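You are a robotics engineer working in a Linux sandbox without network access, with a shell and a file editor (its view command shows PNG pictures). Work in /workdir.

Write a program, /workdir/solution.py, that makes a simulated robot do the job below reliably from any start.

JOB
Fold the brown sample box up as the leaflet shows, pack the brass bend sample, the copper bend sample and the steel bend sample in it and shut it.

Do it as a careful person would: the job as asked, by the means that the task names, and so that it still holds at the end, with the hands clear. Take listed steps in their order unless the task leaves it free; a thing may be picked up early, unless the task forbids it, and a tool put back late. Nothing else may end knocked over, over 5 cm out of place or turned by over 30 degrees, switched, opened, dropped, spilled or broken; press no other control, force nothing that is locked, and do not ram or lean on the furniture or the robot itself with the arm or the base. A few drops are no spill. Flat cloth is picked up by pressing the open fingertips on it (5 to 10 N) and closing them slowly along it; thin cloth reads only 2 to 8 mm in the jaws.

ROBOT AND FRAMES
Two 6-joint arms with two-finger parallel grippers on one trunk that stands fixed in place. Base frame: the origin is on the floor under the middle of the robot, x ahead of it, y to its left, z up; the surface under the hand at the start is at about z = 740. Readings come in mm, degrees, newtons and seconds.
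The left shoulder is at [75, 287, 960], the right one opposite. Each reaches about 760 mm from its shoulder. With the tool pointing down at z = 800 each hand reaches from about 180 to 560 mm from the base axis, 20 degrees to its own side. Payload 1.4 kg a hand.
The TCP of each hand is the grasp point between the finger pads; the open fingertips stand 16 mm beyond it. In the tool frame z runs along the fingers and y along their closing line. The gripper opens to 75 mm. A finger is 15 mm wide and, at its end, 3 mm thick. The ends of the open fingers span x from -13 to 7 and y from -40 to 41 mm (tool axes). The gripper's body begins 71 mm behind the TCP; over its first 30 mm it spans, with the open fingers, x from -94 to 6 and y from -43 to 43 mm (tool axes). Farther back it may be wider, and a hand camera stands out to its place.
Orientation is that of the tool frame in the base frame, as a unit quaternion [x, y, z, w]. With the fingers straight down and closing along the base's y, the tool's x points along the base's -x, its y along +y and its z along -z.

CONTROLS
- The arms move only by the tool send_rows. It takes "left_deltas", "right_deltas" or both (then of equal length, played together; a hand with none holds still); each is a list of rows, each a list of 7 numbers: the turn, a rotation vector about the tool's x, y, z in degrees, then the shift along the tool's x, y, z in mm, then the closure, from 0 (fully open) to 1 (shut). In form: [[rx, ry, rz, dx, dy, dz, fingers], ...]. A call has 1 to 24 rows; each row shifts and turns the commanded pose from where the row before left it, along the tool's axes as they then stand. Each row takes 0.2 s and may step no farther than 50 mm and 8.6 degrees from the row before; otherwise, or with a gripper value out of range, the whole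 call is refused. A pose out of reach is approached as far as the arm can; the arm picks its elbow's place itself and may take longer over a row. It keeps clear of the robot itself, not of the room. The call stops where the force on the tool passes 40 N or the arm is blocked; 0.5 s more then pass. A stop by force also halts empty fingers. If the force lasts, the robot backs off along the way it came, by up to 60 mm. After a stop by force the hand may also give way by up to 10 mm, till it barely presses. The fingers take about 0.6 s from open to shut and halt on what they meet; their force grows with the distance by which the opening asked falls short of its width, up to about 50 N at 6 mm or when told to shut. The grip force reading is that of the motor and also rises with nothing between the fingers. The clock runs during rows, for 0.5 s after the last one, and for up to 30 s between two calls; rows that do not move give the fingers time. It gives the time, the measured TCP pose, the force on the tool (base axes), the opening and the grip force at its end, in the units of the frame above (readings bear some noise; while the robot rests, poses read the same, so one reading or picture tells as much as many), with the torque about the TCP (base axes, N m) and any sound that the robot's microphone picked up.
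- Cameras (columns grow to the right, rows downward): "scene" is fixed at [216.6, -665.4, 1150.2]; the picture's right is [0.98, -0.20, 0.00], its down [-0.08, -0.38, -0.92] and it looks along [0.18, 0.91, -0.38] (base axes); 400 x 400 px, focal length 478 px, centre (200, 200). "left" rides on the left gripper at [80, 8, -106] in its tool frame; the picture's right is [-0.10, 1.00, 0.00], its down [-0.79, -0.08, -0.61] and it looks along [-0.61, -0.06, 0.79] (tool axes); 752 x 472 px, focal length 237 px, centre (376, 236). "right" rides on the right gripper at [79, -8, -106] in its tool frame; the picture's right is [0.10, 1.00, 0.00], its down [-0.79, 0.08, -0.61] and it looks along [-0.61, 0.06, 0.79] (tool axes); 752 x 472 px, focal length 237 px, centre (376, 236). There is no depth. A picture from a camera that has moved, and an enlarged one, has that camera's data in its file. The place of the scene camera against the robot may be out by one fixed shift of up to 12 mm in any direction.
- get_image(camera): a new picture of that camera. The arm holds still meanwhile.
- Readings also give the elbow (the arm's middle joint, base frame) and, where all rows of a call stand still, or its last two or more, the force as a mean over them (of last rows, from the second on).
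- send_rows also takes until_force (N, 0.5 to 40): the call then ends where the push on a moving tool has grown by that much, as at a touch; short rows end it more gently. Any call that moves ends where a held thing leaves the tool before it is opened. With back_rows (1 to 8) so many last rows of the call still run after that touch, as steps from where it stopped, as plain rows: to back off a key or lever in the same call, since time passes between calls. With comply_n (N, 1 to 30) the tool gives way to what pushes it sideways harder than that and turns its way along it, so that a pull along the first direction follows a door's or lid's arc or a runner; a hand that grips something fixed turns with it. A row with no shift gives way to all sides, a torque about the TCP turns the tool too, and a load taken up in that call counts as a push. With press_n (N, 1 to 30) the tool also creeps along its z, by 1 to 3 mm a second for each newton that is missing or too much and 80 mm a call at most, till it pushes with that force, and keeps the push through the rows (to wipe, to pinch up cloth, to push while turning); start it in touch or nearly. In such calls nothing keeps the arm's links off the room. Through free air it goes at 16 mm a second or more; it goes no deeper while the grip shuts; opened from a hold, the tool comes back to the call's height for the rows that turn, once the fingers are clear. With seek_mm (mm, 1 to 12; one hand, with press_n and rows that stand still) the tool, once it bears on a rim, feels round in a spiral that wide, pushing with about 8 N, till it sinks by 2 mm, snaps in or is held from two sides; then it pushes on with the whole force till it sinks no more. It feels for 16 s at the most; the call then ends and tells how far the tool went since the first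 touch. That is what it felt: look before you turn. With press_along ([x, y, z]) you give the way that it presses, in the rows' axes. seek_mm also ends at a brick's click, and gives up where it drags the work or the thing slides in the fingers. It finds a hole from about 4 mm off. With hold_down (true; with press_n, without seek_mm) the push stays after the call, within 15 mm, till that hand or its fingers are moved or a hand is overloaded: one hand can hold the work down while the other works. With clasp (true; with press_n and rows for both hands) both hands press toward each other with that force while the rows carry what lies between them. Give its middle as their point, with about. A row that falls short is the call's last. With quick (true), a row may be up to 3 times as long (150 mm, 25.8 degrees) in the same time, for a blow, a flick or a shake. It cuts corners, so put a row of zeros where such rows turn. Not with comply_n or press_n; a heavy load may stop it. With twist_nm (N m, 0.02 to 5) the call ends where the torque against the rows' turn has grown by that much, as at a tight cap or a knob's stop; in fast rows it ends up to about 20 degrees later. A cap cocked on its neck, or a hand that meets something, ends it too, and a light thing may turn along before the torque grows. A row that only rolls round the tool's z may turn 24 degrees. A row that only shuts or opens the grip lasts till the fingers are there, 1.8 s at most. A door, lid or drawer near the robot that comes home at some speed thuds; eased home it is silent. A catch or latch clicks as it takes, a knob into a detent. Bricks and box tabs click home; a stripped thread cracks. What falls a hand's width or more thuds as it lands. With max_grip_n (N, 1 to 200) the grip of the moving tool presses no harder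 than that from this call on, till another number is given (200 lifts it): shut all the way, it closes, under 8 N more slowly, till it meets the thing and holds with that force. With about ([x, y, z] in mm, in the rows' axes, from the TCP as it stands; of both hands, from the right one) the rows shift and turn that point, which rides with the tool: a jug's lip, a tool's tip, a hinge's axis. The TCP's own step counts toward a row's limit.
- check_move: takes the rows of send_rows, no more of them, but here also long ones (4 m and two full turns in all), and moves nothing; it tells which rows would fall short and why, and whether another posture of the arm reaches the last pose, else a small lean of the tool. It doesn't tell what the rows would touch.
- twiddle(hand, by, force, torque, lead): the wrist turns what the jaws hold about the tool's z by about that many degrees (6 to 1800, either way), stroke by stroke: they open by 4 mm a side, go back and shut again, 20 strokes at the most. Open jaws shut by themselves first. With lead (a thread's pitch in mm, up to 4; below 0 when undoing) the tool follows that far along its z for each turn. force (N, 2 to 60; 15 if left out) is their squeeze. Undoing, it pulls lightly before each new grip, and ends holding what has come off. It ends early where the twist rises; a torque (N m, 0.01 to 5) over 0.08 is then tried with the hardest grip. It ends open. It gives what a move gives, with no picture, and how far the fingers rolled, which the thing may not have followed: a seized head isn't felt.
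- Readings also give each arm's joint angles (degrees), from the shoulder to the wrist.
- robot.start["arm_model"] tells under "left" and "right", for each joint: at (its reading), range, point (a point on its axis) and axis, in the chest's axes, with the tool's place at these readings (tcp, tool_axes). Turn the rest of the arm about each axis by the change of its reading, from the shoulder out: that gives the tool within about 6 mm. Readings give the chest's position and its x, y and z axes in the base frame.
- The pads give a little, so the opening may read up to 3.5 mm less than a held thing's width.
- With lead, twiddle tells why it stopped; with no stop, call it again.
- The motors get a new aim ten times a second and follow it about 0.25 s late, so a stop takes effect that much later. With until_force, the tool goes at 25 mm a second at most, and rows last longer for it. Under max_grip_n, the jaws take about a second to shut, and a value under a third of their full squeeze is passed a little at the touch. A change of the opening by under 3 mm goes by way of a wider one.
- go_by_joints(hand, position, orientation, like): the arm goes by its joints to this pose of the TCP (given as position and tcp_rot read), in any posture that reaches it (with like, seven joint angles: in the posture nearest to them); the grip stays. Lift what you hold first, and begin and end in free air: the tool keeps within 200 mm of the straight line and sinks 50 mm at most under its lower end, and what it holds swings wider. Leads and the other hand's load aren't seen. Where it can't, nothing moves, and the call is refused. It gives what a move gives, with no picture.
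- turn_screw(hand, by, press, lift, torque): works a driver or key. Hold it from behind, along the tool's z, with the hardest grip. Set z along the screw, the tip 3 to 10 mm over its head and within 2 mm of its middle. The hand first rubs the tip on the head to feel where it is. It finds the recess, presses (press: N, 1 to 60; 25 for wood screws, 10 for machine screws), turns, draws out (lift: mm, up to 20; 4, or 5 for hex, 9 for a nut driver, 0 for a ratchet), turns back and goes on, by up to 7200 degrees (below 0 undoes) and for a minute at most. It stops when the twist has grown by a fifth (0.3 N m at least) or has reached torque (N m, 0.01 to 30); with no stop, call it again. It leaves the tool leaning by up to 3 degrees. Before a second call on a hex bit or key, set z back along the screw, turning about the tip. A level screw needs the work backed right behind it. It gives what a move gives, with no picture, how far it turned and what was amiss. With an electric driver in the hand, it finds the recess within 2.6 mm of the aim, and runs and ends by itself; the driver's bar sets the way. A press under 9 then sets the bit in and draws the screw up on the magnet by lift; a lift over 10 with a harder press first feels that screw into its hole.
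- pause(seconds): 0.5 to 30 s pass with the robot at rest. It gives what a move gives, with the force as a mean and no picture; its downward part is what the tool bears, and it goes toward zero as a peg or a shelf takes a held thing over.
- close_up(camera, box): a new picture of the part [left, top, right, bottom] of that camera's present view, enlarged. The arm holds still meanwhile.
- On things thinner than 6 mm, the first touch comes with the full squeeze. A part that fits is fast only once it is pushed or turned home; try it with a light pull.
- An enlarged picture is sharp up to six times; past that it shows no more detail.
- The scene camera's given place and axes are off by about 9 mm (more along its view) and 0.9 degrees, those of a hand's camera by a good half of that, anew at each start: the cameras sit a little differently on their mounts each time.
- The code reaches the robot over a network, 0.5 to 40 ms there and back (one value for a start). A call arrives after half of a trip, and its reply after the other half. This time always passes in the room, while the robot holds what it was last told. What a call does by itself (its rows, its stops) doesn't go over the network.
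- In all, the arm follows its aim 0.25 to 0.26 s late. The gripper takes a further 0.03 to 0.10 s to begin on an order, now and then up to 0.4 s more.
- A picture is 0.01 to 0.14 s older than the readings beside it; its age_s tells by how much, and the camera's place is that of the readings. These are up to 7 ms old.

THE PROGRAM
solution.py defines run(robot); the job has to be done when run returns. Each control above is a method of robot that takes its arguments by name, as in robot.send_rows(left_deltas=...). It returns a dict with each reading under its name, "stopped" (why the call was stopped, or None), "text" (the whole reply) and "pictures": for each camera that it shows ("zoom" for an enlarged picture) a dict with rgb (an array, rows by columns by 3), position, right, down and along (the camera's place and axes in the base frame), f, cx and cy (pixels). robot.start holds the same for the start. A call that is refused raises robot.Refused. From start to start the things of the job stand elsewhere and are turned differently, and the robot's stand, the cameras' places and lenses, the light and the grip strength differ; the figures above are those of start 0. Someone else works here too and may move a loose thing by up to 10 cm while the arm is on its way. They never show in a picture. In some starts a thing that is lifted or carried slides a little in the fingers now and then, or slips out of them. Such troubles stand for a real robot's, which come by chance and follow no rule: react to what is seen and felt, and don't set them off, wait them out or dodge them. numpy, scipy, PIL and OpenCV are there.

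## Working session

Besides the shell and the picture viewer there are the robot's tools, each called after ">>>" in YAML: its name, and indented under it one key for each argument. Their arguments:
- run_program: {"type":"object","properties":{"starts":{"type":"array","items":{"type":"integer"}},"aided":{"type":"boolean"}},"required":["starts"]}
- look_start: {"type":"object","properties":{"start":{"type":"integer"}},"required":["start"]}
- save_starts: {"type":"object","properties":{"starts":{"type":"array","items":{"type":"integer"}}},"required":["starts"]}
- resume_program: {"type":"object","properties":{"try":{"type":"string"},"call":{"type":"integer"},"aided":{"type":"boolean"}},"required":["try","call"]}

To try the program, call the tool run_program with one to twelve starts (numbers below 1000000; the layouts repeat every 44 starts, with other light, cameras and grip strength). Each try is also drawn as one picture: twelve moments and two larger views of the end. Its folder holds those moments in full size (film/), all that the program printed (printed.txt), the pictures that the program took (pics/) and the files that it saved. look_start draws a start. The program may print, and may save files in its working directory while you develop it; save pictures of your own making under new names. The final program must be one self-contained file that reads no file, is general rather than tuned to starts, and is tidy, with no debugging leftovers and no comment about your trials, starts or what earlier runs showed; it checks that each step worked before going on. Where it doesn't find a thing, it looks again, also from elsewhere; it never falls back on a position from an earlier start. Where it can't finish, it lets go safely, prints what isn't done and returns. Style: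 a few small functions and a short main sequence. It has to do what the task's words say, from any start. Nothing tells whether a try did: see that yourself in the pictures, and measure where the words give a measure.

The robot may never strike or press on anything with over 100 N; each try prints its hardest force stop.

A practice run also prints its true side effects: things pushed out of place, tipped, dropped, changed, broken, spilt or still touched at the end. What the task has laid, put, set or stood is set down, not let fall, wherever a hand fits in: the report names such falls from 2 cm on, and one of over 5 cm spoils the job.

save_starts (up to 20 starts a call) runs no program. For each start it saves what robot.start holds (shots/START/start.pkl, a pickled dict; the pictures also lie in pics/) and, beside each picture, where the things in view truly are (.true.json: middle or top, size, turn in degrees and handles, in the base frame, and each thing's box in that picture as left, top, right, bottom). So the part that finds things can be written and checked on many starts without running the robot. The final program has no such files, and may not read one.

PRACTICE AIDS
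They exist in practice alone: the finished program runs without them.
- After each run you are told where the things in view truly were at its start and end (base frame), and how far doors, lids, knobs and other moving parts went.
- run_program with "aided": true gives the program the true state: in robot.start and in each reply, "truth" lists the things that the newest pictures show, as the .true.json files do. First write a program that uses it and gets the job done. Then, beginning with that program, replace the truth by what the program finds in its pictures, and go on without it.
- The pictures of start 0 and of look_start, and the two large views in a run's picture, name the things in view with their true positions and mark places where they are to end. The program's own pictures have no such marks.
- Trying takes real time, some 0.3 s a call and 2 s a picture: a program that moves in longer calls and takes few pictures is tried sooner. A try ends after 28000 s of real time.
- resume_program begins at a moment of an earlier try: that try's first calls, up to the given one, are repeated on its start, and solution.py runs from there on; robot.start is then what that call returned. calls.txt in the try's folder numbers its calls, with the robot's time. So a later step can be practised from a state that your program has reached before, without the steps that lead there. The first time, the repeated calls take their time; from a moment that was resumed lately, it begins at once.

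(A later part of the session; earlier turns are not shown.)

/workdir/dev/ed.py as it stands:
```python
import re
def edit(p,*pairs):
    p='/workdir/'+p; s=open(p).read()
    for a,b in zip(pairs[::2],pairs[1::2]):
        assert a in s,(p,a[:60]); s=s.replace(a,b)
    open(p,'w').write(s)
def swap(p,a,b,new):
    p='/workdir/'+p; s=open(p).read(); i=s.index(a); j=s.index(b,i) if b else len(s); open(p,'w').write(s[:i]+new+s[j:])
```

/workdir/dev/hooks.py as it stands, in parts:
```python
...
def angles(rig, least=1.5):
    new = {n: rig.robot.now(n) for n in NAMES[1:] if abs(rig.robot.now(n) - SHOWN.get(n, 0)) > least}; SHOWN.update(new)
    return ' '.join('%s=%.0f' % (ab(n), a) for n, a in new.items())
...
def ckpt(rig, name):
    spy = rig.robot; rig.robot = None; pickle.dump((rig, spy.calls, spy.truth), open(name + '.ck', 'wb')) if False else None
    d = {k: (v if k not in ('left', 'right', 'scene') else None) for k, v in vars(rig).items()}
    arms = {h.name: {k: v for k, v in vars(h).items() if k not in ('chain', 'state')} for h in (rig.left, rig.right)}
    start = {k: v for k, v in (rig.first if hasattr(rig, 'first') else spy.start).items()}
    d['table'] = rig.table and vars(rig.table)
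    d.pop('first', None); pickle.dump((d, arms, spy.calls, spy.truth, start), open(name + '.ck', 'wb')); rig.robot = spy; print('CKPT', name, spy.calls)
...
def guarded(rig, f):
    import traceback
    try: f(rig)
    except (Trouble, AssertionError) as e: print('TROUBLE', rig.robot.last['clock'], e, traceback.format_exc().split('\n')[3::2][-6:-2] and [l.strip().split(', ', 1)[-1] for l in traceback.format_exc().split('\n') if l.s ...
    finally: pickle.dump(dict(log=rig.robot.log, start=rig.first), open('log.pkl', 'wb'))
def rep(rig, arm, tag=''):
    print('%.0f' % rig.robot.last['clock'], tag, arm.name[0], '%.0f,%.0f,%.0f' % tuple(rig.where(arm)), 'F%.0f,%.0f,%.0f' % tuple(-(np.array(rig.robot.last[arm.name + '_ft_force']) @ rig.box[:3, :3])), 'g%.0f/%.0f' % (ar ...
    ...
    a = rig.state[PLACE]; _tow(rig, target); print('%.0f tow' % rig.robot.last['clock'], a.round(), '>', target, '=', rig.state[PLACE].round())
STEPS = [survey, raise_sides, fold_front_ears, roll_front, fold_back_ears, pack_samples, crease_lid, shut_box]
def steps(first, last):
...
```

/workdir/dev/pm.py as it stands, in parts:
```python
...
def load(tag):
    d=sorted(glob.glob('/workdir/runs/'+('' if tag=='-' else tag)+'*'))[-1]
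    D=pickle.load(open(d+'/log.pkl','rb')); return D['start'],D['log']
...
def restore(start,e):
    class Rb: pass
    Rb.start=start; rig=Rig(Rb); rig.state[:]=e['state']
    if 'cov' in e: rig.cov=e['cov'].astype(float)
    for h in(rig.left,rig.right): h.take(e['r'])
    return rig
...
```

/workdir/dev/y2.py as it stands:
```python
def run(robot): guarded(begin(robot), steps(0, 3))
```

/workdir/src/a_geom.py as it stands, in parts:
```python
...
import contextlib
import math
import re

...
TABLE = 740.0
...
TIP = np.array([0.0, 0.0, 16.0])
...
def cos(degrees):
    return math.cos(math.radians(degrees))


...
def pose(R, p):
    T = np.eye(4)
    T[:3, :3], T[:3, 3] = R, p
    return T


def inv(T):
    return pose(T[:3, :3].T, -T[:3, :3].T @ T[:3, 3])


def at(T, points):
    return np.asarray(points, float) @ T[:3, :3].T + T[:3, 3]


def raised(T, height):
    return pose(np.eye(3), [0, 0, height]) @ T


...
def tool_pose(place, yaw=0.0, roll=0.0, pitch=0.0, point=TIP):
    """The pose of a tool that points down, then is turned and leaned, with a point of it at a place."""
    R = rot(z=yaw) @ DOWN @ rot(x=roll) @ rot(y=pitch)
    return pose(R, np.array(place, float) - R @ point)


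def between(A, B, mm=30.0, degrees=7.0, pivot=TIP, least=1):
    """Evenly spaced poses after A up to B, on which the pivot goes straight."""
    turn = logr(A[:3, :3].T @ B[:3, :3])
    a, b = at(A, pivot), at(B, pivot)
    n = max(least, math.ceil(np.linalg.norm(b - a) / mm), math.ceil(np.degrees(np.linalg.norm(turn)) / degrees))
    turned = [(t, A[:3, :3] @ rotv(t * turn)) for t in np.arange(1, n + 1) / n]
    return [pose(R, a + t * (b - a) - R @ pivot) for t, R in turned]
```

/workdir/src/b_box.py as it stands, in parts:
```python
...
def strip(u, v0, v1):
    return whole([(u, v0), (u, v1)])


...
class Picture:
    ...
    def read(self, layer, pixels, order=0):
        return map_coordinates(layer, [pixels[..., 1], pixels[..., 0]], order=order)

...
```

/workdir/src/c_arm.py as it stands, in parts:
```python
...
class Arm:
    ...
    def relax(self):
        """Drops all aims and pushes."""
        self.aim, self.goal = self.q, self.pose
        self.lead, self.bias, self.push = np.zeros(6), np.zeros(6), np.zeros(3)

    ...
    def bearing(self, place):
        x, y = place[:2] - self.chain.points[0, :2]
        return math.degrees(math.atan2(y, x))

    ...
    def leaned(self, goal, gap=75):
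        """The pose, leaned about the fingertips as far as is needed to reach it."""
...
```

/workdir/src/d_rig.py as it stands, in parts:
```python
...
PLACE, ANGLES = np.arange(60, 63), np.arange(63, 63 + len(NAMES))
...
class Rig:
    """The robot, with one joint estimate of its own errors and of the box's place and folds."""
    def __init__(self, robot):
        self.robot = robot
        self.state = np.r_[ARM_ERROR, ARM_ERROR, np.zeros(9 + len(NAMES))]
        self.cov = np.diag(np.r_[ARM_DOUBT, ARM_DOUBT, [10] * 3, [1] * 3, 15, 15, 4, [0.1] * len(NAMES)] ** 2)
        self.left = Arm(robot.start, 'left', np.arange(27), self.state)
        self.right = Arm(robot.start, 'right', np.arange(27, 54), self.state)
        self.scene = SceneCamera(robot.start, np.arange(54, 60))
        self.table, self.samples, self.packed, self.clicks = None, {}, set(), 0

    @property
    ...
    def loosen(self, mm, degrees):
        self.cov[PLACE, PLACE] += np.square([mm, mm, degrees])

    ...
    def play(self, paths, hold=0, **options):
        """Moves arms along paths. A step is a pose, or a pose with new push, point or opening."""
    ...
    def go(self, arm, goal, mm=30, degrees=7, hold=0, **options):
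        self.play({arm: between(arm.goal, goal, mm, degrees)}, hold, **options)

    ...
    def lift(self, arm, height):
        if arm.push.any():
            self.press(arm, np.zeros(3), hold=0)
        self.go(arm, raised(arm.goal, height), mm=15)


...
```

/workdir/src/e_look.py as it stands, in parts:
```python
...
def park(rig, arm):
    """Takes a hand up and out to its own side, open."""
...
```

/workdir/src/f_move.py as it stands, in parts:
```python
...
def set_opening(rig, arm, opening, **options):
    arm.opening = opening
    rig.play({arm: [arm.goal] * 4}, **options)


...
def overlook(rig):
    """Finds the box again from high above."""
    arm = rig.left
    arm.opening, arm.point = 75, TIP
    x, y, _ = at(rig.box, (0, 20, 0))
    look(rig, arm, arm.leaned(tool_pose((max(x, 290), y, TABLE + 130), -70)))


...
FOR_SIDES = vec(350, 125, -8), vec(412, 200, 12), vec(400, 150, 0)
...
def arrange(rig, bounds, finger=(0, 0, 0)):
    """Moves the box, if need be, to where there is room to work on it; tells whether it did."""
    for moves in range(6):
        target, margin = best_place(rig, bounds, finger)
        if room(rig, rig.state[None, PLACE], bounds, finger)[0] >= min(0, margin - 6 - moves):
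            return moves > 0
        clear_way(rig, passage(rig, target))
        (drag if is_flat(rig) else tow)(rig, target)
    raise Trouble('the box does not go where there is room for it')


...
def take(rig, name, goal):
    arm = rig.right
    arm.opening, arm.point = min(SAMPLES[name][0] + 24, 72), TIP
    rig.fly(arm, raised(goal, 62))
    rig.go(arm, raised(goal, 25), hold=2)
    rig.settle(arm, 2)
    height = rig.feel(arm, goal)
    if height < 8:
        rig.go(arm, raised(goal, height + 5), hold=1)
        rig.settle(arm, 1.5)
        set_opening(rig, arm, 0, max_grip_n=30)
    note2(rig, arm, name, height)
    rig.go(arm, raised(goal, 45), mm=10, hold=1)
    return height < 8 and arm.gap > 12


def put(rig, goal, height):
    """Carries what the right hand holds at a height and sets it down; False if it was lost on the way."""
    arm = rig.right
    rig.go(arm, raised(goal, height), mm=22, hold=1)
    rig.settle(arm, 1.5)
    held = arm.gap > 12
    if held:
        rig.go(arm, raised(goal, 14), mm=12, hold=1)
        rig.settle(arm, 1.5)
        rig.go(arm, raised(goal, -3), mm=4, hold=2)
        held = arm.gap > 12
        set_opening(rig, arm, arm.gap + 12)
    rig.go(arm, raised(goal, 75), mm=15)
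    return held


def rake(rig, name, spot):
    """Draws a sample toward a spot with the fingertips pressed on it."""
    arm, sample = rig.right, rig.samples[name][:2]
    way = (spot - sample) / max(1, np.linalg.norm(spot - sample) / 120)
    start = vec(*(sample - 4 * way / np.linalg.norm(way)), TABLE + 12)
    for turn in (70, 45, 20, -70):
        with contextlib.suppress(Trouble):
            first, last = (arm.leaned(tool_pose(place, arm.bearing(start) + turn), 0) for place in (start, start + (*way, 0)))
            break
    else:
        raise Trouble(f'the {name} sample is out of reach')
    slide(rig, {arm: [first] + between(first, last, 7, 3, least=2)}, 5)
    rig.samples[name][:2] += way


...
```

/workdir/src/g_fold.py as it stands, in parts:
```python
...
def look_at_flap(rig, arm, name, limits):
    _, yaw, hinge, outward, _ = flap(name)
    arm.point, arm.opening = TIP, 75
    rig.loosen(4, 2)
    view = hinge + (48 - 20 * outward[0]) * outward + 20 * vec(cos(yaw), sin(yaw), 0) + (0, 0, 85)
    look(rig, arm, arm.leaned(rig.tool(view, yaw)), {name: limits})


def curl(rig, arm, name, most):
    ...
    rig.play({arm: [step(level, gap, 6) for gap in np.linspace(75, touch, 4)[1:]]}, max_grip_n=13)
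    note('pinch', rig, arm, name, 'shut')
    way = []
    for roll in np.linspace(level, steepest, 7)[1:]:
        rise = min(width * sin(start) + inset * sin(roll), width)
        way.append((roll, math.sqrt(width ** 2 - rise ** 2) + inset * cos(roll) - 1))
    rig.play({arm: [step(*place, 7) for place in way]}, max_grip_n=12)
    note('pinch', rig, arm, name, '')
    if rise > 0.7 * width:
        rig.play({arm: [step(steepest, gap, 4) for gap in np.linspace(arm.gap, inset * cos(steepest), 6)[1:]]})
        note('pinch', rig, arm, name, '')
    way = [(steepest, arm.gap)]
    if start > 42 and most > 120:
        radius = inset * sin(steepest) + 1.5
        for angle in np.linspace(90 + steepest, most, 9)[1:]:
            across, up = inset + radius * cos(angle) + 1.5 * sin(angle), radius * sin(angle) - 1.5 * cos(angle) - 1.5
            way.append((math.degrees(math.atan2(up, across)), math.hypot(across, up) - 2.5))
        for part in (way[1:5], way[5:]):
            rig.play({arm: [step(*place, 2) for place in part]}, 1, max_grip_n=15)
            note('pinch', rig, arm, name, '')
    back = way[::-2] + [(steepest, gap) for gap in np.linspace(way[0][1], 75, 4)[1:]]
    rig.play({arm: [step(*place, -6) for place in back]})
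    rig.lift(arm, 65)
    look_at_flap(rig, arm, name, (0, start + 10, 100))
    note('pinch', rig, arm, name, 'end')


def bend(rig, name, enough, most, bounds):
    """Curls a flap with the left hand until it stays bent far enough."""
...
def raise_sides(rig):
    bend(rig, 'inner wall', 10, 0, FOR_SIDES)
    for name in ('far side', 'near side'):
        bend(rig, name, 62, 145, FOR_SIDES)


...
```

```bash
cd /workdir; for s in 10 14 17; do echo == $s; cat runs/069_start$s/printed.txt | cut -c1-220; done; echo; cat runs/049_start13/printed.txt | cut -c1-220; cat dev/x5.py dev/x6.py
```

```text
== 10
CKPT survey 60
73 take copper h-1 g26
  saw copper [531. -91.  26.] err [6. 0. 1.] tilt 0
111 drag [418. 276.  -8.] > [398. 145.   0.] = [412. 175.  -8.] [411. 176.  -8.]
142 drag [412. 175.  -8.] > [398. 145.   0.] = [395. 148.  -5.] [392. 147.  -4.]
152 inner wall 0 g67/14N:0 g60/6N:22 -> 5 (seen 7) [396 140  -5]
171 inner wall 5 g66/15N:5 g58/5N:28 -> 8 (seen 11) [396 142  -5]
194 far side 0 g67/13N:0 g60/0N:11 -> 11 (seen 9) [397 144  -5]
!! 213.6 stopped in row 3 (left hand): the force on the tool passed its limit at 40 N (the readings are from after the 
TROUBLE 213.6 stopped in row 3 (left hand): the force on the tool passed its limit at 40 N (the readings are from after the stop); the commanded pose is now the measured one ['line 1673, in job', 'line 1252, in raise_sid
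== 14
CKPT survey 60
73 take copper h-1 g26
103 take steel h1 g36
138 drag [311. 131.  -1.] > [398. 145.   0.] = [383. 141.   3.] [388. 136.   2.]
150 inner wall -0 g66/11N:0 g60/6N:25 -> 6 (seen 5) [383 139   3]
169 inner wall 6 g65/0N:6 g59/4N:27 -> 7 (seen 7) [383 140   3]
187 inner wall 7 g65/0N:7 g58/7N:34 -> 11 (seen 12) [384 139   3]
208 far side 0 g66/4N:1 g60/0N:1 -> 1 (seen -0) [386 141   3]
226 far side 1 g67/14N:1 g62/7N:37 -> 13 (seen 11) [388 141   3]
243 far side 13 g63/14N:13 g58/6N:46 -> 17 (seen 16) [389 141   3]
261 far side 17 g63/12N:18 g56/6N:52 -> 21 (seen 20) [390 141   3]
279 far side 21 g60/8N:22 g54/1N:56 -> 24 (seen 23) [390 142   3]
295 far side 24 g61/7N:24 g53/0N:59 -> 25 (seen 25) [391 141   3]
313 far side 25 g62/6N:28 g52/0N:63 -> 28 (seen 27) [391 141   3]
332 far side 28 g62/1N:29 g51/0N:59 -> 28 (seen 28) [390 141   3]
TROUBLE 340.6 the far side does not stay bent ['line 1673, in job', 'line 1252, in raise_sides', 'line 1246, in bend']
== 17
CKPT survey 60
57 rake copper [204. -70.  70.] [ 264. -144.]
TROUBLE 57.1 the copper sample is out of reach ['line 1673, in job', 'line 1250, in raise_sides', 'line 1240, in bend']

293 half l [-105.1   27.3   31.7] F [ 9. -1. -1.] g75/2 NS=53 FS=15 WT=3 IW=3 NW=18 FW=16 T=14
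  seen 51.40617047435701 [385.9 125.5  -9.1]
297 over l [-51.2  20.8  28.8] F [  7.   0. -10.] g75/2 NS=140 FS=15 NFE=-10 NBE=-10 WT=3 IW=3 NW=18 FW=16 T=14
seen 73.98293700149739 [382.5 123.1  -9. ] NS=73 FS=15 WT=3 IW=3 NW=18 FW=16 T=14
313 half l [97.  25.4 34.8] F [-10.  -1.  -2.] g75/2 NS=73 FS=62 WT=3 IW=3 NW=18 FW=16 T=14
  seen 61.705782635350346 [375.9 121.6  -8.1]
317 over l [49.1 24.8 30.4] F [-6. -1. -7.] g75/2 NS=73 FS=138 FFE=-7 FBE=-7 WT=3 IW=3 NW=18 FW=16 T=14
seen 74.56513317908201 [380.2 123.3  -7.7] NS=73 FS=74 WT=3 IW=3 NW=18 FW=16 T=14
CKPT sides 422
TROUBLE 349.3 right hand would fall short: row 1, 2, 3, 4, 5, 6 (row 1: the arm would meet the robot's body; short by 6.0 mm and 0.0 degrees; no clear posture reaches the last pose from here; it does with the tool  ['lin
def job(rig):
    L, R = rig.left, rig.right
    park(rig, L); release(rig, R); park(rig, R)
    rig.loosen(3, 2); look(rig, L, rig.tool((0, -20, 110), -90))
    hold(rig, L, (0, 15)); rep(rig, L, 'held')
    rig.loosen(3, 2); look(rig, R, rig.tool((0, -110, 90), 70)); print(rig.state[PLACE], rig.state[ANGLES])
    for name in ('near front ear', 'far front ear'):
        fold_ear(rig, R, name); rep(rig, R, 'end'); peek(rig)
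        rig.loosen(3, 2); R.opening = 75
        look(rig, R, rig.tool((0, -110, 90), 70), {name: (40, 110)}); print('seen', rig.angle(name), rig.state[PLACE])
    ckpt(rig, 'ears')
def run(robot): guarded(begin(robot, '044_start13/sides'), job)
def job(rig):
    L, R = rig.left, rig.right
    park(rig, R); release(rig, L)
    straddle(rig, L, 'near side')
    rig.loosen(3, 2)
    look(rig, R, rig.tool((-30, -150, 100), 0, -10, -10), {'front wall': (5, 30, 50)}); print(rig.state[PLACE])
    raise_front(rig, R)
    regrip(rig, L, 6, 3, max_grip_n=10); rep(rig, L, 'stood'); ckpt(rig, 'stood')
    level_front(rig, R); rig.picture(L); ckpt(rig, 'level')
    regrip(rig, L, 52); rig.lift(L, 75); rep(rig, L, 'off'); rig.picture(L)
    straddle(rig, L, 'far side'); regrip(rig, L, 6, 3, max_grip_n=10); rep(rig, L, 'stood'); rig.picture(L); ckpt(rig, 'both')
    lock_front(rig, R); park(rig, R); regrip(rig, L, 52); rig.lift(L, 75); rep(rig, L, 'off'); park(rig, L); peek(rig)
    ckpt(rig, 'rolled')
def run(robot): guarded(begin(robot, '053_start13/scooped'), job)
```

```bash
cd /workdir; cat > /tmp/a.py <<'E'
import sys; sys.argv=['x']; exec(open('/workdir/dev/pm.py').read().split("if __name__")[0])
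np.set_printoptions(precision=1,suppress=True,linewidth=200)
start,L=load('069_start10')
for e in L[-22:]:
    rig=restore(start,e); a=rig.left; T=inv(rig.box)@a.pose
    g=a.gap
    print(e['call'],e['kind'][:4],'%.1f'%e['r']['clock'],at(T,(0,g/2+1.2,16)),at(T,(0,-g/2-1.2,16)),'F',np.array(e['r']['left_ft_force']),'g%.0f %.0f'%(g,a.grip),'FS%.1f'%e['true']['far side'],np.degrees(a.q),e['opt'])
E
python3 /tmp/a.py; grep -n "" runs/069_start10/calls.txt | tail -5 | cut -c1-300
```

```text
216 send 186.3 [142.7   0.2  79.2] [65.4 -0.  80.2] F [-4.5  2.6 -1.2] g75 0 FS0.1 [ 24.7  63.1  42.1  81.7  91.  -69.9] {}
218 send 187.8 [138.1   1.1  11.6] [60.9  1.1 14.2] F [ 0.7 -0.7  1.7] g75 0 FS0.1 [ 24.7  66.7  50.5  70.9  90.7 -70.2] {}
220 send 188.8 [136.3   1.7   6. ] [59.1  1.8  9.7] F [-4.5  1.8  0.2] g75 0 FS0.1 [ 24.8  67.8  49.5  71.6  90.9 -70.2] {}
222 send 189.7 [137.    1.2   6.5] [59.8  1.2  9.5] F [ 0.9 -0.4 -1.2] g75 0 FS0.1 [ 24.8  67.4  50.4  70.7  90.9 -70.1] {}
224 send 191.3 [136.7   1.7   1.1] [59.5  1.5  4.3] F [-1.3 -0.8  5.9] g75 0 FS0.1 [ 24.9  68.   50.4  70.2  91.1 -69.8] {}
226 send 193.0 [136.3   0.1  -0.1] [59.9 -1.   2.7] F [-7.3  2.7 19.1] g74 0 FS0.1 [ 25.   68.   50.6  69.7  90.9 -69. ] {}
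228 send 194.0 [136.8   0.8  -0.2] [60.4 -0.5  2.6] F [-6.6  1.3 19.9] g74 0 FS0.1 [ 24.9  68.2  50.3  69.8  90.9 -69. ] {}
230 send 195.1 [133.5   0.5   0.3] [64.3 -0.5  1.9] F [ 0.6 -1.1 21.2] g67 13 FS0.5 [ 25.   67.1  52.5  67.9  91.1 -69. ] {'max_grip_n': 13}
232 send 197.4 [116.7   1.   28.9] [60.1  0.4  2.5] F [-2.1  1.  21. ] g60 0 FS11.3 [ 28.9  42.9 102.1  17.4 100.7 -67.3] {'max_grip_n': 12}
234 send 198.8 [129.3   1.6  34.9] [60.5  1.1  2.1] F [-5.4  2.8 26.2] g74 0 FS11.3 [ 28.9  43.6 100.3  18.3 101.6 -67.5] {}
236 send 200.2 [132.3   1.9  37.4] [63.1  1.5  3.5] F [-2.9  0.4  5.5] g75 0 FS11.3 [ 29.   43.8 100.   18.2 102.4 -67.6] {}
238 send 201.7 [130.2   3.4  98.9] [61.2  3.  64.7] F [-0.7  1.1 -1.4] g75 0 FS11.3 [ 28.8  35.6  97.8  28.3 102.4 -67.7] {}
240 send 203.5 [149.9 -22.1  90.1] [ 73.2 -21.8  82.5] F [-1.4  0.   0.4] g75 0 FS11.3 [ 27.2  57.3  51.6  71.3  92.2 -67.9] {}
241 get_ 203.5 [149.9 -22.1  90.1] [ 73.2 -21.8  82.5] F [-1.4  0.   0.4] g75 0 FS11.3 [ 27.2  57.3  51.6  71.3  92.2 -67.9] {'camera': 'left'}
243 send 204.7 [142.9   1.   76.4] [65.9  0.2 76. ] F [-5.5  2.5 -0.2] g75 0 FS11.3 [ 24.7  61.9  45.2  78.8  91.4 -69.2] {}
245 send 206.2 [136.3   3.4   8.1] [59.3  3.5 10.1] F [-1.  -0.1  0.9] g75 0 FS10.6 [ 24.6  66.   52.7  68.9  91.2 -70. ] {}
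247 send 207.1 [136.    1.4   8.4] [59.1  1.2 10. ] F [ 2.  -1.2 -1.2] g75 0 FS10.6 [ 24.9  66.   52.8  68.7  91.4 -69.5] {}
249 send 208.1 [137.1   1.9   8.9] [60.2  1.6 10.3] F [ 3.3 -1.3 -1.1] g75 0 FS10.6 [ 24.9  66.1  52.5  68.8  91.7 -69.4] {}
251 send 209.6 [138.7   1.6   2.3] [61.7  1.3  3. ] F [ 1.6 -1.6  5.4] g75 0 FS10.6 [ 24.9  66.5  53.4  67.   91.7 -69.4] {}
253 send 211.4 [138.4  -0.4   1.3] [61.1 -0.6  2.2] F [-2.4  2.5 18.9] g75 1 FS10.6 [ 25.   66.6  53.2  67.   91.3 -69.5] {}
255 send 212.3 [138.7   0.2   1.4] [61.4 -0.1  2.2] F [-1.4  0.7 19.1] g75 2 FS10.6 [ 24.9  66.5  53.4  66.8  91.3 -69.5] {}
257 send 213.6 [135.1   0.7   2.1] [63.   0.2  2.7] F [-3.8  0.7  1.2] g70 0 FS11.8 [ 24.9  65.9  54.4  66.3  91.3 -69.2] {'max_grip_n': 13}
253:253 211.4 s send_rows
254:254 211.4 s check_move
255:255 212.3 s send_rows
256:256 212.3 s check_move
257:257 213.6 s send_rows
```

```bash
cd /workdir; cat > /tmp/e.py <<'E'
exec(open('dev/ed.py').read())
edit('src/g_fold.py',
"""    if rise > 0.7 * width:
        rig.play({arm: [step(steepest, gap, 4) for gap in np.linspace(arm.gap, inset * cos(steepest), 6)[1:]]})""",
"""    if most > 90:
        rig.play({arm: [step(steepest, gap, 4) for gap in np.linspace(arm.gap, inset * cos(steepest), 9)[1:]]}, 1, max_grip_n=13)""",
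"1, max_grip_n=15)","1, max_grip_n=17)",
"look_at_flap(rig, arm, name, (0, start + 10, 100))","look_at_flap(rig, arm, name, (0, start + 10, 100 if most > 90 else 30))",
"bend(rig, name, 62, 145, FOR_SIDES)","bend(rig, name, 67, 145, FOR_SIDES)")
edit('src/f_move.py',
"""    for turn in (70, 45, 20, -70):
        with contextlib.suppress(Trouble):
            first, last = (arm.leaned(tool_pose(place, arm.bearing(start) + turn), 0)""",
"""    for roll, turn in itertools.product((0, -25), (70, 45, 20, -70)):
        with contextlib.suppress(Trouble):
            first, last = (arm.leaned(tool_pose(place, arm.bearing(start) + turn, roll), 0)""",
">= min(0, margin - 6 - moves)",">= min(4 * rig.mishaps, margin - 6 - moves)")
edit('src/a_geom.py',"import math\n","import itertools\nimport math\n")
edit('src/d_rig.py',"        self.table, self.samples, self.packed, self.clicks = None, {}, set(), 0\n",
"        self.table, self.samples, self.packed, self.carried = None, {}, set(), None\n        self.clicks = self.mishaps = 0\n")
edit('src/f_move.py',
"""    rig.go(arm, raised(goal, 45), mm=10, hold=1)
    return height < 8 and arm.gap > 12
""","""    rig.carried = goal
    rig.go(arm, raised(goal, 45), mm=10, hold=1)
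    if height >= 8 or arm.gap <= 12:
        rig.carried = None
    return rig.carried is not None
""",
"""        set_opening(rig, arm, arm.gap + 12)
    rig.go(arm, raised(goal, 75), mm=15)
""","""        set_opening(rig, arm, arm.gap + 12)
    rig.carried = None
    rig.go(arm, raised(goal, 75), mm=15)
""")
open('src/i_main.py','w').write('''

# ---------------------------------------------------------------- the job

def withdraw(rig, arm):
    """Lets go of the card and draws the fingers out along their length."""
    arm.relax()
    if at(arm.goal, TIP)[2] < TABLE + 150:
        arm.opening = min(arm.gap + 14, 75) if arm.gap > 2 else 0
        rig.play({arm: [arm.goal] * 3 + between(arm.goal, arm.goal @ pose(np.eye(3), (0, 0, -55)), 12)})


def recover(rig):
    """Puts a carried sample back, takes both hands clear and finds the box again."""
    if rig.carried is not None:
        with contextlib.suppress(Trouble):
            rig.right.relax()
            rig.lift(rig.right, max(1, TABLE + 80 - at(rig.right.goal, TIP)[2]))
            put(rig, rig.carried, 75)
    for action, arm in itertools.product((withdraw, park), (rig.right, rig.left)):
        with contextlib.suppress(Trouble):
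            action(rig, arm)
    with contextlib.suppress(Trouble):
        rig.loosen(8, 4)
        overlook(rig)


def attempt(rig, step):
    """Does a step, which goes on from what it finds, and tries again after a mishap."""
    for rig.mishaps in range(4):
        try:
            step(rig)
            return True
        except Trouble as trouble:
            print(f'{step.__name__}: {trouble}')
            trace(rig)
            recover(rig)
    return False


STEPS = [survey, raise_sides, fold_front_ears, roll_front, fold_back_ears, pack_samples, crease_lid, shut_box]


def run(robot):
    rig = Rig(robot)
    left_to_do = list(STEPS)
    while left_to_do and attempt(rig, left_to_do[0]):
        left_to_do.pop(0)
    park(rig, rig.left)
    if left_to_do:
        print('Not done:', ', '.join(step.__name__.replace('_', ' ') for step in left_to_do))
''')
swap('dev/hooks.py',"STEPS = [survey",None,'''def trace(rig):
    import traceback, sys
    print('   at %.0f' % rig.robot.last['clock'], '>'.join(f.name + ':%d' % f.lineno for f in traceback.extract_tb(sys.exc_info()[2])[1:] if f.name not in ('send', 'play', 'go')), rig.state[PLACE].round(), angles(rig))
    assert rig.mishaps < PATIENCE
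PATIENCE = 1
def steps(first, last):
    def job(rig):
        angles(rig)
        for step in STEPS[first:last + 1]:
            assert attempt(rig, step); ckpt(rig, step.__name__)
    return job
''')
edit('dev/hooks.py',"print('TROUBLE', rig.robot.last['clock'], e, traceback.format_exc().split('\\n')[3::2][-6:-2] and [l.strip().split(', ', 1)[-1] for l in traceback.format_exc().split('\\n') if l.strip().startswith('File')][1:4])","print('GAVE UP', e)")
E
python3 /tmp/e.py; echo "def run(robot): guarded(begin(robot), steps(0, 7))" > dev/y2.py; sh dev/mk2 y2 17 30
```

```text
53 rake copper [ 211.  -69. -111.] [ 264. -152.]
133 drag [278. 231.  -9.] > [354. 145.   0.] = [354. 145.   0.] [0. 0. 0.]
280 drag [354. 145.   0.] > [386. 145.   4.] = [386. 145.   4.] [0. 0. 0.]
519 tow [386. 145.   4.] > [377.  40.   4.] = [377.  40.   4.]
749 tow [377.  40.   4.] > [393.  35.   0.] = [393.  35.   0.]
time 942.3999999999994
attempt>fold_back_ears>fold_ear arms 13
attempt>pack_samples>pack body right 11
attempt>shut_box>look J4 left 6
attempt>shut_box>let_go J4 left 6
attempt>shut_box>let_go>set_opening J4 left 6
attempt>shut_box>look_at_front>look J4 left 6
attempt>shut_box>shut_lid J4 left 6
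```

>>> run_program:
  starts: [14,10,17]
  aided: true

```text
start 14: the program ran to its end; ended at 556 s after 713 calls; force stops 1, the hardest at 40 N; side effects: sample box is still touched; picture: runs/070_start14/film.png
truly, at the start (base frame, mm): brown sample box middle [314.0, 127.0, 742.0], turned -2.0 degrees; brass bend sample middle [486.0, -174.0, 749.0], turned -105.0 degrees; brown sample box inside top [314.0, 129.0, 743.0], turned -2.0 degrees; copper bend sample middle [374.0, -186.0, 749.0], turned -16.0 degrees; steel bend sample middle [502.0, -55.0, 749.0], turned 69.0 degrees; brown sample box inner wall middle [309.0, -40.0, 742.0], turned to 0.0 degrees (shut 90.0, open 0.0); brown sample box left side middle [210.0, 131.0, 742.0], turned to -0.0 degrees (shut 90.0, open 0.0); brown sample box front wall middle [310.0, 18.0, 742.0], turned to 0.0 degrees (shut 90.0, open 0.0); brown sample box left front ear middle [206.0, 21.0, 742.0], turned to 0.0 degrees (shut 90.0, open 0.0); brown sample box wall top middle [310.0, -11.0, 742.0], turned to 0.0 degrees (shut 90.0, open 0.0); brown sample box right front ear middle [415.0, 14.0, 742.0], turned to 0.0 degrees (shut 90.0, open 0.0); brown sample box left back ear middle [213.0, 240.0, 742.0], turned to -0.0 degrees (shut 90.0, open 0.0); brown sample box back wall middle [318.0, 237.0, 742.0], turned to -0.1 degrees (shut 90.0, open 0.0); brown sample box right side middle [419.0, 124.0, 742.0], turned to -0.0 degrees (shut 90.0, open 0.0); brown sample box right back ear middle [422.0, 233.0, 742.0], turned to -0.0 degrees (shut 90.0, open 0.0); brown sample box lid middle [321.0, 341.0, 741.0], turned to 0.1 degrees (shut 90.0, open 0.0)
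truly, at the end (base frame, mm): brown sample box middle [396.0, 141.0, 741.0], turned 2.0 degrees; brass bend sample middle [486.0, -174.0, 749.0], turned -105.0 degrees; brown sample box inside top [396.0, 143.0, 743.0], turned 2.0 degrees; copper bend sample middle [375.0, -212.0, 749.0], turned 16.0 degrees; steel bend sample middle [529.0, -95.0, 749.0], turned 24.0 degrees; brown sample box left side middle [295.0, 138.0, 754.0], turned to 30.0 degrees (shut 90.0, open 0.0); brown sample box left front ear middle [299.0, 28.0, 754.0], turned to 0.3 degrees (shut 90.0, open 0.0); brown sample box left back ear middle [292.0, 248.0, 754.0], turned to 0.3 degrees (shut 90.0, open 0.0); brown sample box front wall middle [399.0, 32.0, 742.0], turned to 0.1 degrees (shut 90.0, open 0.0); brown sample box back wall middle [393.0, 251.0, 742.0], turned to 0.1 degrees (shut 90.0, open 0.0); brown sample box wall top middle [400.0, 3.0, 742.0], turned to 3.6 degrees (shut 90.0, open 0.0); brown sample box right side middle [482.0, 144.0, 766.0], turned to 74.5 degrees (shut 90.0, open 0.0); brown sample box inner wall middle [401.0, -25.0, 749.0], turned to 11.6 degrees (shut 90.0, open 0.0); brown sample box right front ear middle [486.0, 34.0, 766.0], turned to -0.9 degrees (shut 90.0, open 0.0); brown sample box right back ear middle [479.0, 253.0, 766.0], turned to -0.9 degrees (shut 90.0, open 0.0); brown sample box left lid wing middle [296.0, 356.0, 742.0], turned to 0.1 degrees (shut 90.0, open 0.0)
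truly, parts that move: brown sample box inner wall turns from 90 (shut) to 0 (open) degrees: 0 at the start, 0 to 35.1 on the way, 11.6 at the end; brown sample box left side turns from 90 (shut) to 0 (open) degrees: -0 at the start, -0 to 63.9 on the way, 30 at the end; brown sample box front wall turns from 90 (shut) to 0 (open) degrees: 0 at the start, -0.1 to 0.5 on the way, 0.1 at the end; brown sample box left front ear turns from 90 (shut) to 0 (open) degrees: 0 at the start, 0 to 0.4 on the way, 0.3 at the end; brown sample box wall top turns from 90 (shut) to 0 (open) degrees: 0 at the start, 0 to 17.2 on the way, 3.6 at the end; brown sample box right front ear turns from 90 (shut) to 0 (open) degrees: 0 at the start, -3.2 to 0.1 on the way, -0.9 at the end; brown sample box left back ear turns from 90 (shut) to 0 (open) degrees: -0 at the start, -0 to 0.4 on the way, 0.3 at the end; brown sample box back wall turns from 90 (shut) to 0 (open) degrees: -0.1 at the start, -0.1 to 0.2 on the way, 0.1 at the end
CKPT survey 60
75 take copper h-1 g26
  saw copper [ 378. -209.   18.] err [ 6. -0.  2.] tilt 0
102 take steel h1 g36
138 drag [310. 131.  -1.] > [398. 145.   0.] = [383. 141.   2.] [388. 136.   2.]
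151 inner wall 0 g67/15N:0 g60/5N:26 -> 7 (seen 6) [383 140   2]
168 inner wall 7 g66/15N:7 g58/6N:35 -> 12 (seen 12) [383 142   2]
190 far side 0 g66/15N:0 g62/4N:36 g19/0N:13 -> 13 (seen 11) [383 141   2]
210 far side 13 g65/10N:13 g57/3N:46 g47/10N:40 -> 19 (seen 18) [374 141   2]
231 far side 19 g62/9N:19 g55/2N:53 g45/14N:51 -> 24 (seen 24) [366 142   1]
251 far side 24 g66/12N:24 g55/6N:61 g45/14N:52 -> 27 (seen 26) [353 142   0]
272 far side 27 g60/7N:28 g51/0N:63 g43/15N:58 -> 29 (seen 29) [342 143  -1]
299 drag [342. 143.  -1.] > [398. 145.   0.] = [390. 146.   2.] [396. 142.   1.]
310 far side 29 g61/6N:29 g51/0N:64 g46/14N:48 -> 29 (seen 29) [380 144   1]
330 far side 29 g61/6N:29 g51/4N:66 g41/10N:62 -> 33 (seen 33) [371 145   0]
350 far side 33 g61/6N:34 g49/0N:75 g39/14N:65 -> 36 (seen 36) [358 145  -1]
raise_sides: the far side does not stay bent
   at 361 raise_sides:1258>bend:1252 [358. 145.  -1.] FS=36 WT=3 IW=12
385 far side 36 g61/6N:38 g47/0N:81 g19/0N:102 -> 50 (seen 50) [350 146  -1]
411 drag [350. 146.  -1.] > [398. 145.   0.] = [393. 146.   1.] [397. 142.   1.]
420 far side 49 g61/1N:51 g28/1N:113 g25/3N:117 g23/4N:120 g19/5N:118 -> 67 (seen 67) [392 143   2]
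447 far side 67 g60/2N:71 g38/1N:125 g38/1N:122 g35/1N:126 g28/4N:136 -> 76 (seen 75) [392 143   2]
475 near side 0 g67/15N:1 g63/9N:38 g60/10N:44 -> 19 (seen 18) [393 144   2]
496 near side 19 g64/16N:19 g56/4N:54 g46/10N:49 -> 24 (seen 24) [401 145   2]
517 near side 24 g65/12N:25 g56/7N:64 g43/9N:58 -> 29 (seen 31) [411 147   3]
544 drag [411. 147.   3.] > [398. 145.   6.] = [392. 145.   2.] [397. 142.   2.]
!! 555.5 stopped in row 3 (left hand): the force on the tool passed its limit at 40 N (the readings are from after the 
raise_sides: stopped in row 3 (left hand): the force on the tool passed its limit at 40 N (the readings are from after the stop); the commanded pose is now the measured one
   at 556 raise_sides:1258>bend:1251>curl:1215 [393. 144.   2.] NS=30 FS=74
GAVE UP

start 10: the program ran to its end; ended at 1372 s after 1686 calls; force stops 2, the hardest at 40 N; side effects: none; picture: runs/070_start10/film.png
truly, at the start (base frame, mm): brown sample box middle [415.0, 276.0, 742.0], turned -7.0 degrees; brass bend sample middle [592.0, 27.0, 749.0], turned -100.0 degrees; brown sample box inside top [415.0, 278.0, 743.0], turned -7.0 degrees; copper bend sample middle [459.0, -43.0, 749.0], turned -160.0 degrees; steel bend sample middle [627.0, -51.0, 749.0], turned -106.0 degrees; brown sample box left side middle [311.0, 290.0, 742.0], turned to -0.0 degrees (shut 90.0, open 0.0); brown sample box left front ear middle [297.0, 180.0, 742.0], turned to 0.0 degrees (shut 90.0, open 0.0); brown sample box left back ear middle [325.0, 398.0, 742.0], turned to -0.0 degrees (shut 90.0, open 0.0); brown sample box front wall middle [401.0, 167.0, 742.0], turned to 0.0 degrees (shut 90.0, open 0.0); brown sample box wall top middle [397.0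, 138.0, 742.0], turned to 0.0 degrees (shut 90.0, open 0.0); brown sample box back wall middle [429.0, 385.0, 742.0], turned to -0.1 degrees (shut 90.0, open 0.0); brown sample box inner wall middle [393.0, 110.0, 742.0], turned to 0.0 degrees (shut 90.0, open 0.0); brown sample box right side middle [519.0, 262.0, 742.0], turned to -0.0 degrees (shut 90.0, open 0.0); brown sample box right front ear middle [504.0, 153.0, 742.0], turned to 0.0 degrees (shut 90.0, open 0.0); brown sample box left lid wing middle [350.0, 504.0, 741.0], turned to 0.0 degrees (shut 90.0, open 0.0); brown sample box right back ear middle [533.0, 371.0, 742.0], turned to -0.0 degrees (shut 90.0, open 0.0)
truly, at the end (base frame, mm): brown sample box middle [390.0, 53.0, 741.0], turned 1.0 degrees; brass bend sample middle [356.0, 28.0, 752.0], turned -179.0 degrees; brown sample box inside top [390.0, 54.0, 743.0], turned 1.0 degrees; copper bend sample middle [420.0, 55.0, 752.0], turned -178.0 degrees; steel bend sample middle [357.0, 83.0, 752.0], turned -177.0 degrees; brown sample box lid middle [389.0, 158.0, 858.0], turned to 50.1 degrees (shut 90.0, open 0.0); brown sample box left lid wing middle [315.0, 137.0, 858.0], turned to 92.7 degrees (shut 90.0, open 0.0); brown sample box lid flap middle [389.0, 129.0, 947.0], turned to 49.1 degrees (shut 90.0, open 0.0); brown sample box right lid wing middle [465.0, 139.0, 858.0], turned to 86.5 degrees (shut 90.0, open 0.0); brown sample box back wall middle [389.0, 154.0, 761.0], turned to 48.6 degrees (shut 90.0, open 0.0); brown sample box left back ear middle [338.0, 133.0, 767.0], turned to 89.0 degrees (shut 90.0, open 0.0); brown sample box right back ear middle [440.0, 135.0, 767.0], turned to 88.6 degrees (shut 90.0, open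 0.0); brown sample box wall top middle [391.0, -28.0, 793.0], turned to 76.6 degrees (shut 90.0, open 0.0); brown sample box left front ear middle [341.0, -29.0, 767.0], turned to 89.6 degrees (shut 90.0, open 0.0); brown sample box front wall middle [391.0, -32.0, 767.0], turned to 89.6 degrees (shut 90.0, open 0.0); brown sample box inner wall middle [391.0, -25.0, 769.0], turned to 102.4 degrees (shut 90.0, open 0.0)
truly, parts that move: brown sample box left side turns from 90 (shut) to 0 (open) degrees: -0 at the start, -0 to 140 on the way, 89.1 at the end; brown sample box left front ear turns from 90 (shut) to 0 (open) degrees: 0 at the start, -6.7 to 168 on the way, 89.6 at the end; brown sample box left back ear turns from 90 (shut) to 0 (open) degrees: -0 at the start, -6.8 to 172 on the way, 89 at the end; brown sample box front wall turns from 90 (shut) to 0 (open) degrees: 0 at the start, -0.1 to 91.7 on the way, 89.6 at the end; brown sample box wall top turns from 90 (shut) to 0 (open) degrees: 0 at the start, 0 to 96.3 on the way, 76.6 at the end; brown sample box back wall turns from 90 (shut) to 0 (open) degrees: -0.1 at the start, -1.1 to 90.5 on the way, 48.6 at the end; brown sample box inner wall turns from 90 (shut) to 0 (open) degrees: 0 at the start, 0 to 107 on the way, 102.4 at the end; brown sample box right side turns from 90 (shut) to 0 (open) degrees: -0 at the start, -0 to 121.9 on the way, 89.1 at the end
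44. -104.]
!! 948.0 stopped in row 20 (right hand): the force on the tool passed its limit at 40 N (the readings are from after th
pack_samples: stopped in row 20 (right hand): the force on the tool passed its limit at 40 N (the readings are from after the stop); the commanded pose is now the measured one
   at 948 pack_samples:1472>pack:1158>set_aside:1119>rake:1722>rake:1110>slide:900 [393.  40.   1.] FBE=91 IW=103
993 take steel h0 g36
CKPT pack_samples 1223
1032 far wing 1 g65/9N:2 g58/0N:1 g20/0N:1 -> 1 (seen 2) [394  41   0]
1052 far wing 1 g66/9N:1 g62/0N:37 g22/0N:17 -> 17 (seen 19) [396  41  -1]
1070 far wing 17 g63/14N:17 g52/4N:58 g38/12N:47 -> 27 (seen 28) [393  39   1]
1090 far wing 27 g64/13N:27 g49/5N:72 g35/8N:60 -> 34 (seen 35) [390  36   3]
1111 far wing 34 g63/8N:35 g41/2N:92 g29/0N:108 -> 58 (seen 58) [390  36   3]
1132 far wing 58 g62/2N:58 g38/0N:113 g35/2N:117 g24/2N:146 g20/8N:145 -> 86 (seen 101) [389  37   2]
1160 near wing 0 g70/10N:1 g64/8N:47 g60/10N:52 -> 24 (seen 25) [387  37   2]
1180 near wing 24 g64/12N:26 g51/2N:76 g22/1N:122 -> 62 (seen 61) [387  37   2]
1200 near wing 62 g61/0N:68 g33/0N:138 g36/0N:129 g25/0N:156 g20/2N:172 -> 93 (seen 79) [388  37   2]
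!! 1227.0 stopped in row 3 (left hand): the force on the tool passed its limit at 40 N (the readings are from after the 
crease_lid: stopped in row 3 (left hand): the force on the tool passed its limit at 40 N (the readings are from after the stop); the commanded pose is now the measured one
   at 1227 crease_lid:1480>bend:1251>curl:1221 [388.  37.   2.] NWg=98 FWg=86
1255 tuck 0 g66/14N:0 g60/8N:44 g57/9N:48 -> 22 (seen 22) [391  39   1]
1276 tuck 22 g64/14N:22 g51/2N:74 g22/0N:117 -> 60 (seen 61) [391  40   1]
CKPT crease_lid 1584
1315 lifted l 0,157,208 F4,-3,2 g3/22 L=13 NWg=93 T=46
1317 lowered l -4,272,114 F-0,0,-1 g3/22 L=2 T=57
1320 free l -7,275,161 F-0,0,1 g40/0 L=-0
CKPT lifted 1630
1344 up l -6,76,134 F1,-1,-1 g0/8 BW=89 L=9
1347 over l -2,13,96 F3,-4,-6 g69/0 BW=90 L=59
1349 palm l -2,65,64 F3,-3,-13 g69/0 L=67
1354 before r -1,-108,82 F4,2,-0 g0/26 L=76
1356 down l -2,56,66 F3,-3,-11 g69/0 L=78
1356  r 2,-83,78 F3,1,-1 g0/26 
1358 down l -2,45,70 F4,-4,-12 g69/0 L=83
1358  r 3,-49,82 F3,2,-1 g0/26 
1359 down l -2,45,66 F3,-4,-11 g69/0 
1359  r 4,-49,73 F-0,-1,-2 g0/26 
1361 down l -2,45,62 F3,-3,-13 g69/0 
1361  r 3,-51,70 F0,0,-2 g0/26 
1363 pressed l -1,19,57 F3,-4,-20 g69/0 L=88 T=15
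1366 free l -0,22,111 F1,-0,2 g69/0 BW=87 L=84 T=40
CKPT shut_box 1686

start 17: the program ran to its end; ended at 78 s after 81 calls; force stops 0; side effects: none; picture: runs/070_start17/film.png
truly, at the start (base frame, mm): brown sample box middle [286.0, 229.0, 741.0], turned -9.0 degrees; brass bend sample middle [438.0, -103.0, 749.0], turned -159.0 degrees; brown sample box inside top [287.0, 231.0, 743.0], turned -9.0 degrees; copper bend sample middle [211.0, -69.0, 749.0], turned -111.0 degrees; steel bend sample middle [340.0, -74.0, 749.0], turned 4.0 degrees; brown sample box right side middle [390.0, 213.0, 741.0], turned to -0.0 degrees (shut 90.0, open 0.0); brown sample box inner wall middle [262.0, 64.0, 741.0], turned to -0.0 degrees (shut 90.0, open 0.0); brown sample box back wall middle [303.0, 338.0, 741.0], turned to -0.0 degrees (shut 90.0, open 0.0); brown sample box front wall middle [270.0, 120.0, 741.0], turned to -0.0 degrees (shut 90.0, open 0.0); brown sample box right back ear middle [406.0, 322.0, 741.0], turned to 0.0 degrees (shut 90.0, open 0.0); brown sample box right front ear middle [373.0, 105.0, 741.0], turned to -0.0 degrees (shut 90.0, open 0.0); brown sample box wall top middle [266.0, 92.0, 741.0], turned to -0.0 degrees (shut 90.0, open 0.0); brown sample box left side middle [183.0, 244.0, 741.0], turned to -0.0 degrees (shut 90.0, open 0.0); brown sample box left back ear middle [199.0, 352.0, 741.0], turned to 0.0 degrees (shut 90.0, open 0.0); brown sample box left front ear middle [167.0, 136.0, 741.0], turned to -0.0 degrees (shut 90.0, open 0.0); brown sample box lid middle [318.0, 441.0, 741.0], turned to 0.0 degrees (shut 90.0, open 0.0)
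truly, at the end (base frame, mm): brown sample box middle [286.0, 229.0, 741.0], turned -9.0 degrees; brass bend sample middle [438.0, -103.0, 749.0], turned -159.0 degrees; brown sample box inside top [287.0, 231.0, 743.0], turned -9.0 degrees; copper bend sample middle [211.0, -69.0, 749.0], turned -111.0 degrees; steel bend sample middle [340.0, -74.0, 749.0], turned 4.0 degrees; brown sample box inner wall middle [262.0, 64.0, 741.0], turned to -0.0 degrees (shut 90.0, open 0.0); brown sample box wall top middle [266.0, 92.0, 741.0], turned to -0.0 degrees (shut 90.0, open 0.0); brown sample box back wall middle [303.0, 338.0, 741.0], turned to -0.0 degrees (shut 90.0, open 0.0); brown sample box lid middle [318.0, 441.0, 741.0], turned to 0.0 degrees (shut 90.0, open 0.0); brown sample box front wall middle [270.0, 120.0, 741.0], turned to -0.0 degrees (shut 90.0, open 0.0); brown sample box left front ear middle [167.0, 136.0, 741.0], turned to -0.0 degrees (shut 90.0, open 0.0); brown sample box left back ear middle [199.0, 352.0, 741.0], turned to 0.0 degrees (shut 90.0, open 0.0); brown sample box left lid wing middle [225.0, 458.0, 741.0], turned to 0.0 degrees (shut 90.0, open 0.0); brown sample box right lid wing middle [412.0, 430.0, 741.0], turned to 0.0 degrees (shut 90.0, open 0.0); brown sample box right back ear middle [406.0, 322.0, 741.0], turned to 0.0 degrees (shut 90.0, open 0.0); brown sample box right front ear middle [373.0, 105.0, 741.0], turned to -0.0 degrees (shut 90.0, open 0.0)
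truly, parts that move: brown sample box right side turns from 90 (shut) to 0 (open) degrees: -0 at the start, -0 to -0 on the way, -0 at the end; brown sample box inner wall turns from 90 (shut) to 0 (open) degrees: -0 at the start, -0 to -0 on the way, -0 at the end; brown sample box back wall turns from 90 (shut) to 0 (open) degrees: -0 at the start, -0 to -0 on the way, -0 at the end; brown sample box front wall turns from 90 (shut) to 0 (open) degrees: -0 at the start, -0 to -0 on the way, -0 at the end; brown sample box right back ear turns from 90 (shut) to 0 (open) degrees: 0 at the start, 0 to 0 on the way, 0 at the end; brown sample box right front ear turns from 90 (shut) to 0 (open) degrees: -0 at the start, -0 to -0 on the way, -0 at the end; brown sample box wall top turns from 90 (shut) to 0 (open) degrees: -0 at the start, -0 to -0 on the way, -0 at the end; brown sample box left side turns from 90 (shut) to 0 (open) degrees: -0 at the start, -0 to -0 on the way, -0 at the end
CKPT survey 60
57 rake copper [205. -69.  70.] [ 264. -144.]
!! 59.8 right hand out of reach, approached as far as the arm can: row 9 (row 9: the arm would meet the robot's body; 
raise_sides: right hand would fall short: row 2 (row 2: the arm would meet the robot's body; short by 20.0 mm and 0.0 degrees; no clear posture reaches the last pose from here; it does with the tool turned by [-3.
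   at 60 raise_sides:1256>bend:1246>arrange:1022>clear_way:1136>set_aside:1119>rake:1722>rake:1110>slide:893>land:566 [281. 228.  -9.] 
75 rake copper [205. -70.  70.] [ 264. -144.]
raise_sides: right hand would fall short: row 2 (row 2: the arm would meet the robot's body; short by 23.0 mm and 0.0 degrees; no clear posture reaches the last pose from here; it does with the tool turned by [-3.
   at 78 raise_sides:1256>bend:1246>arrange:1022>clear_way:1136>set_aside:1119>rake:1722>rake:1110>slide:893>land:566 [283. 228.  -9.] 
GAVE UP
```

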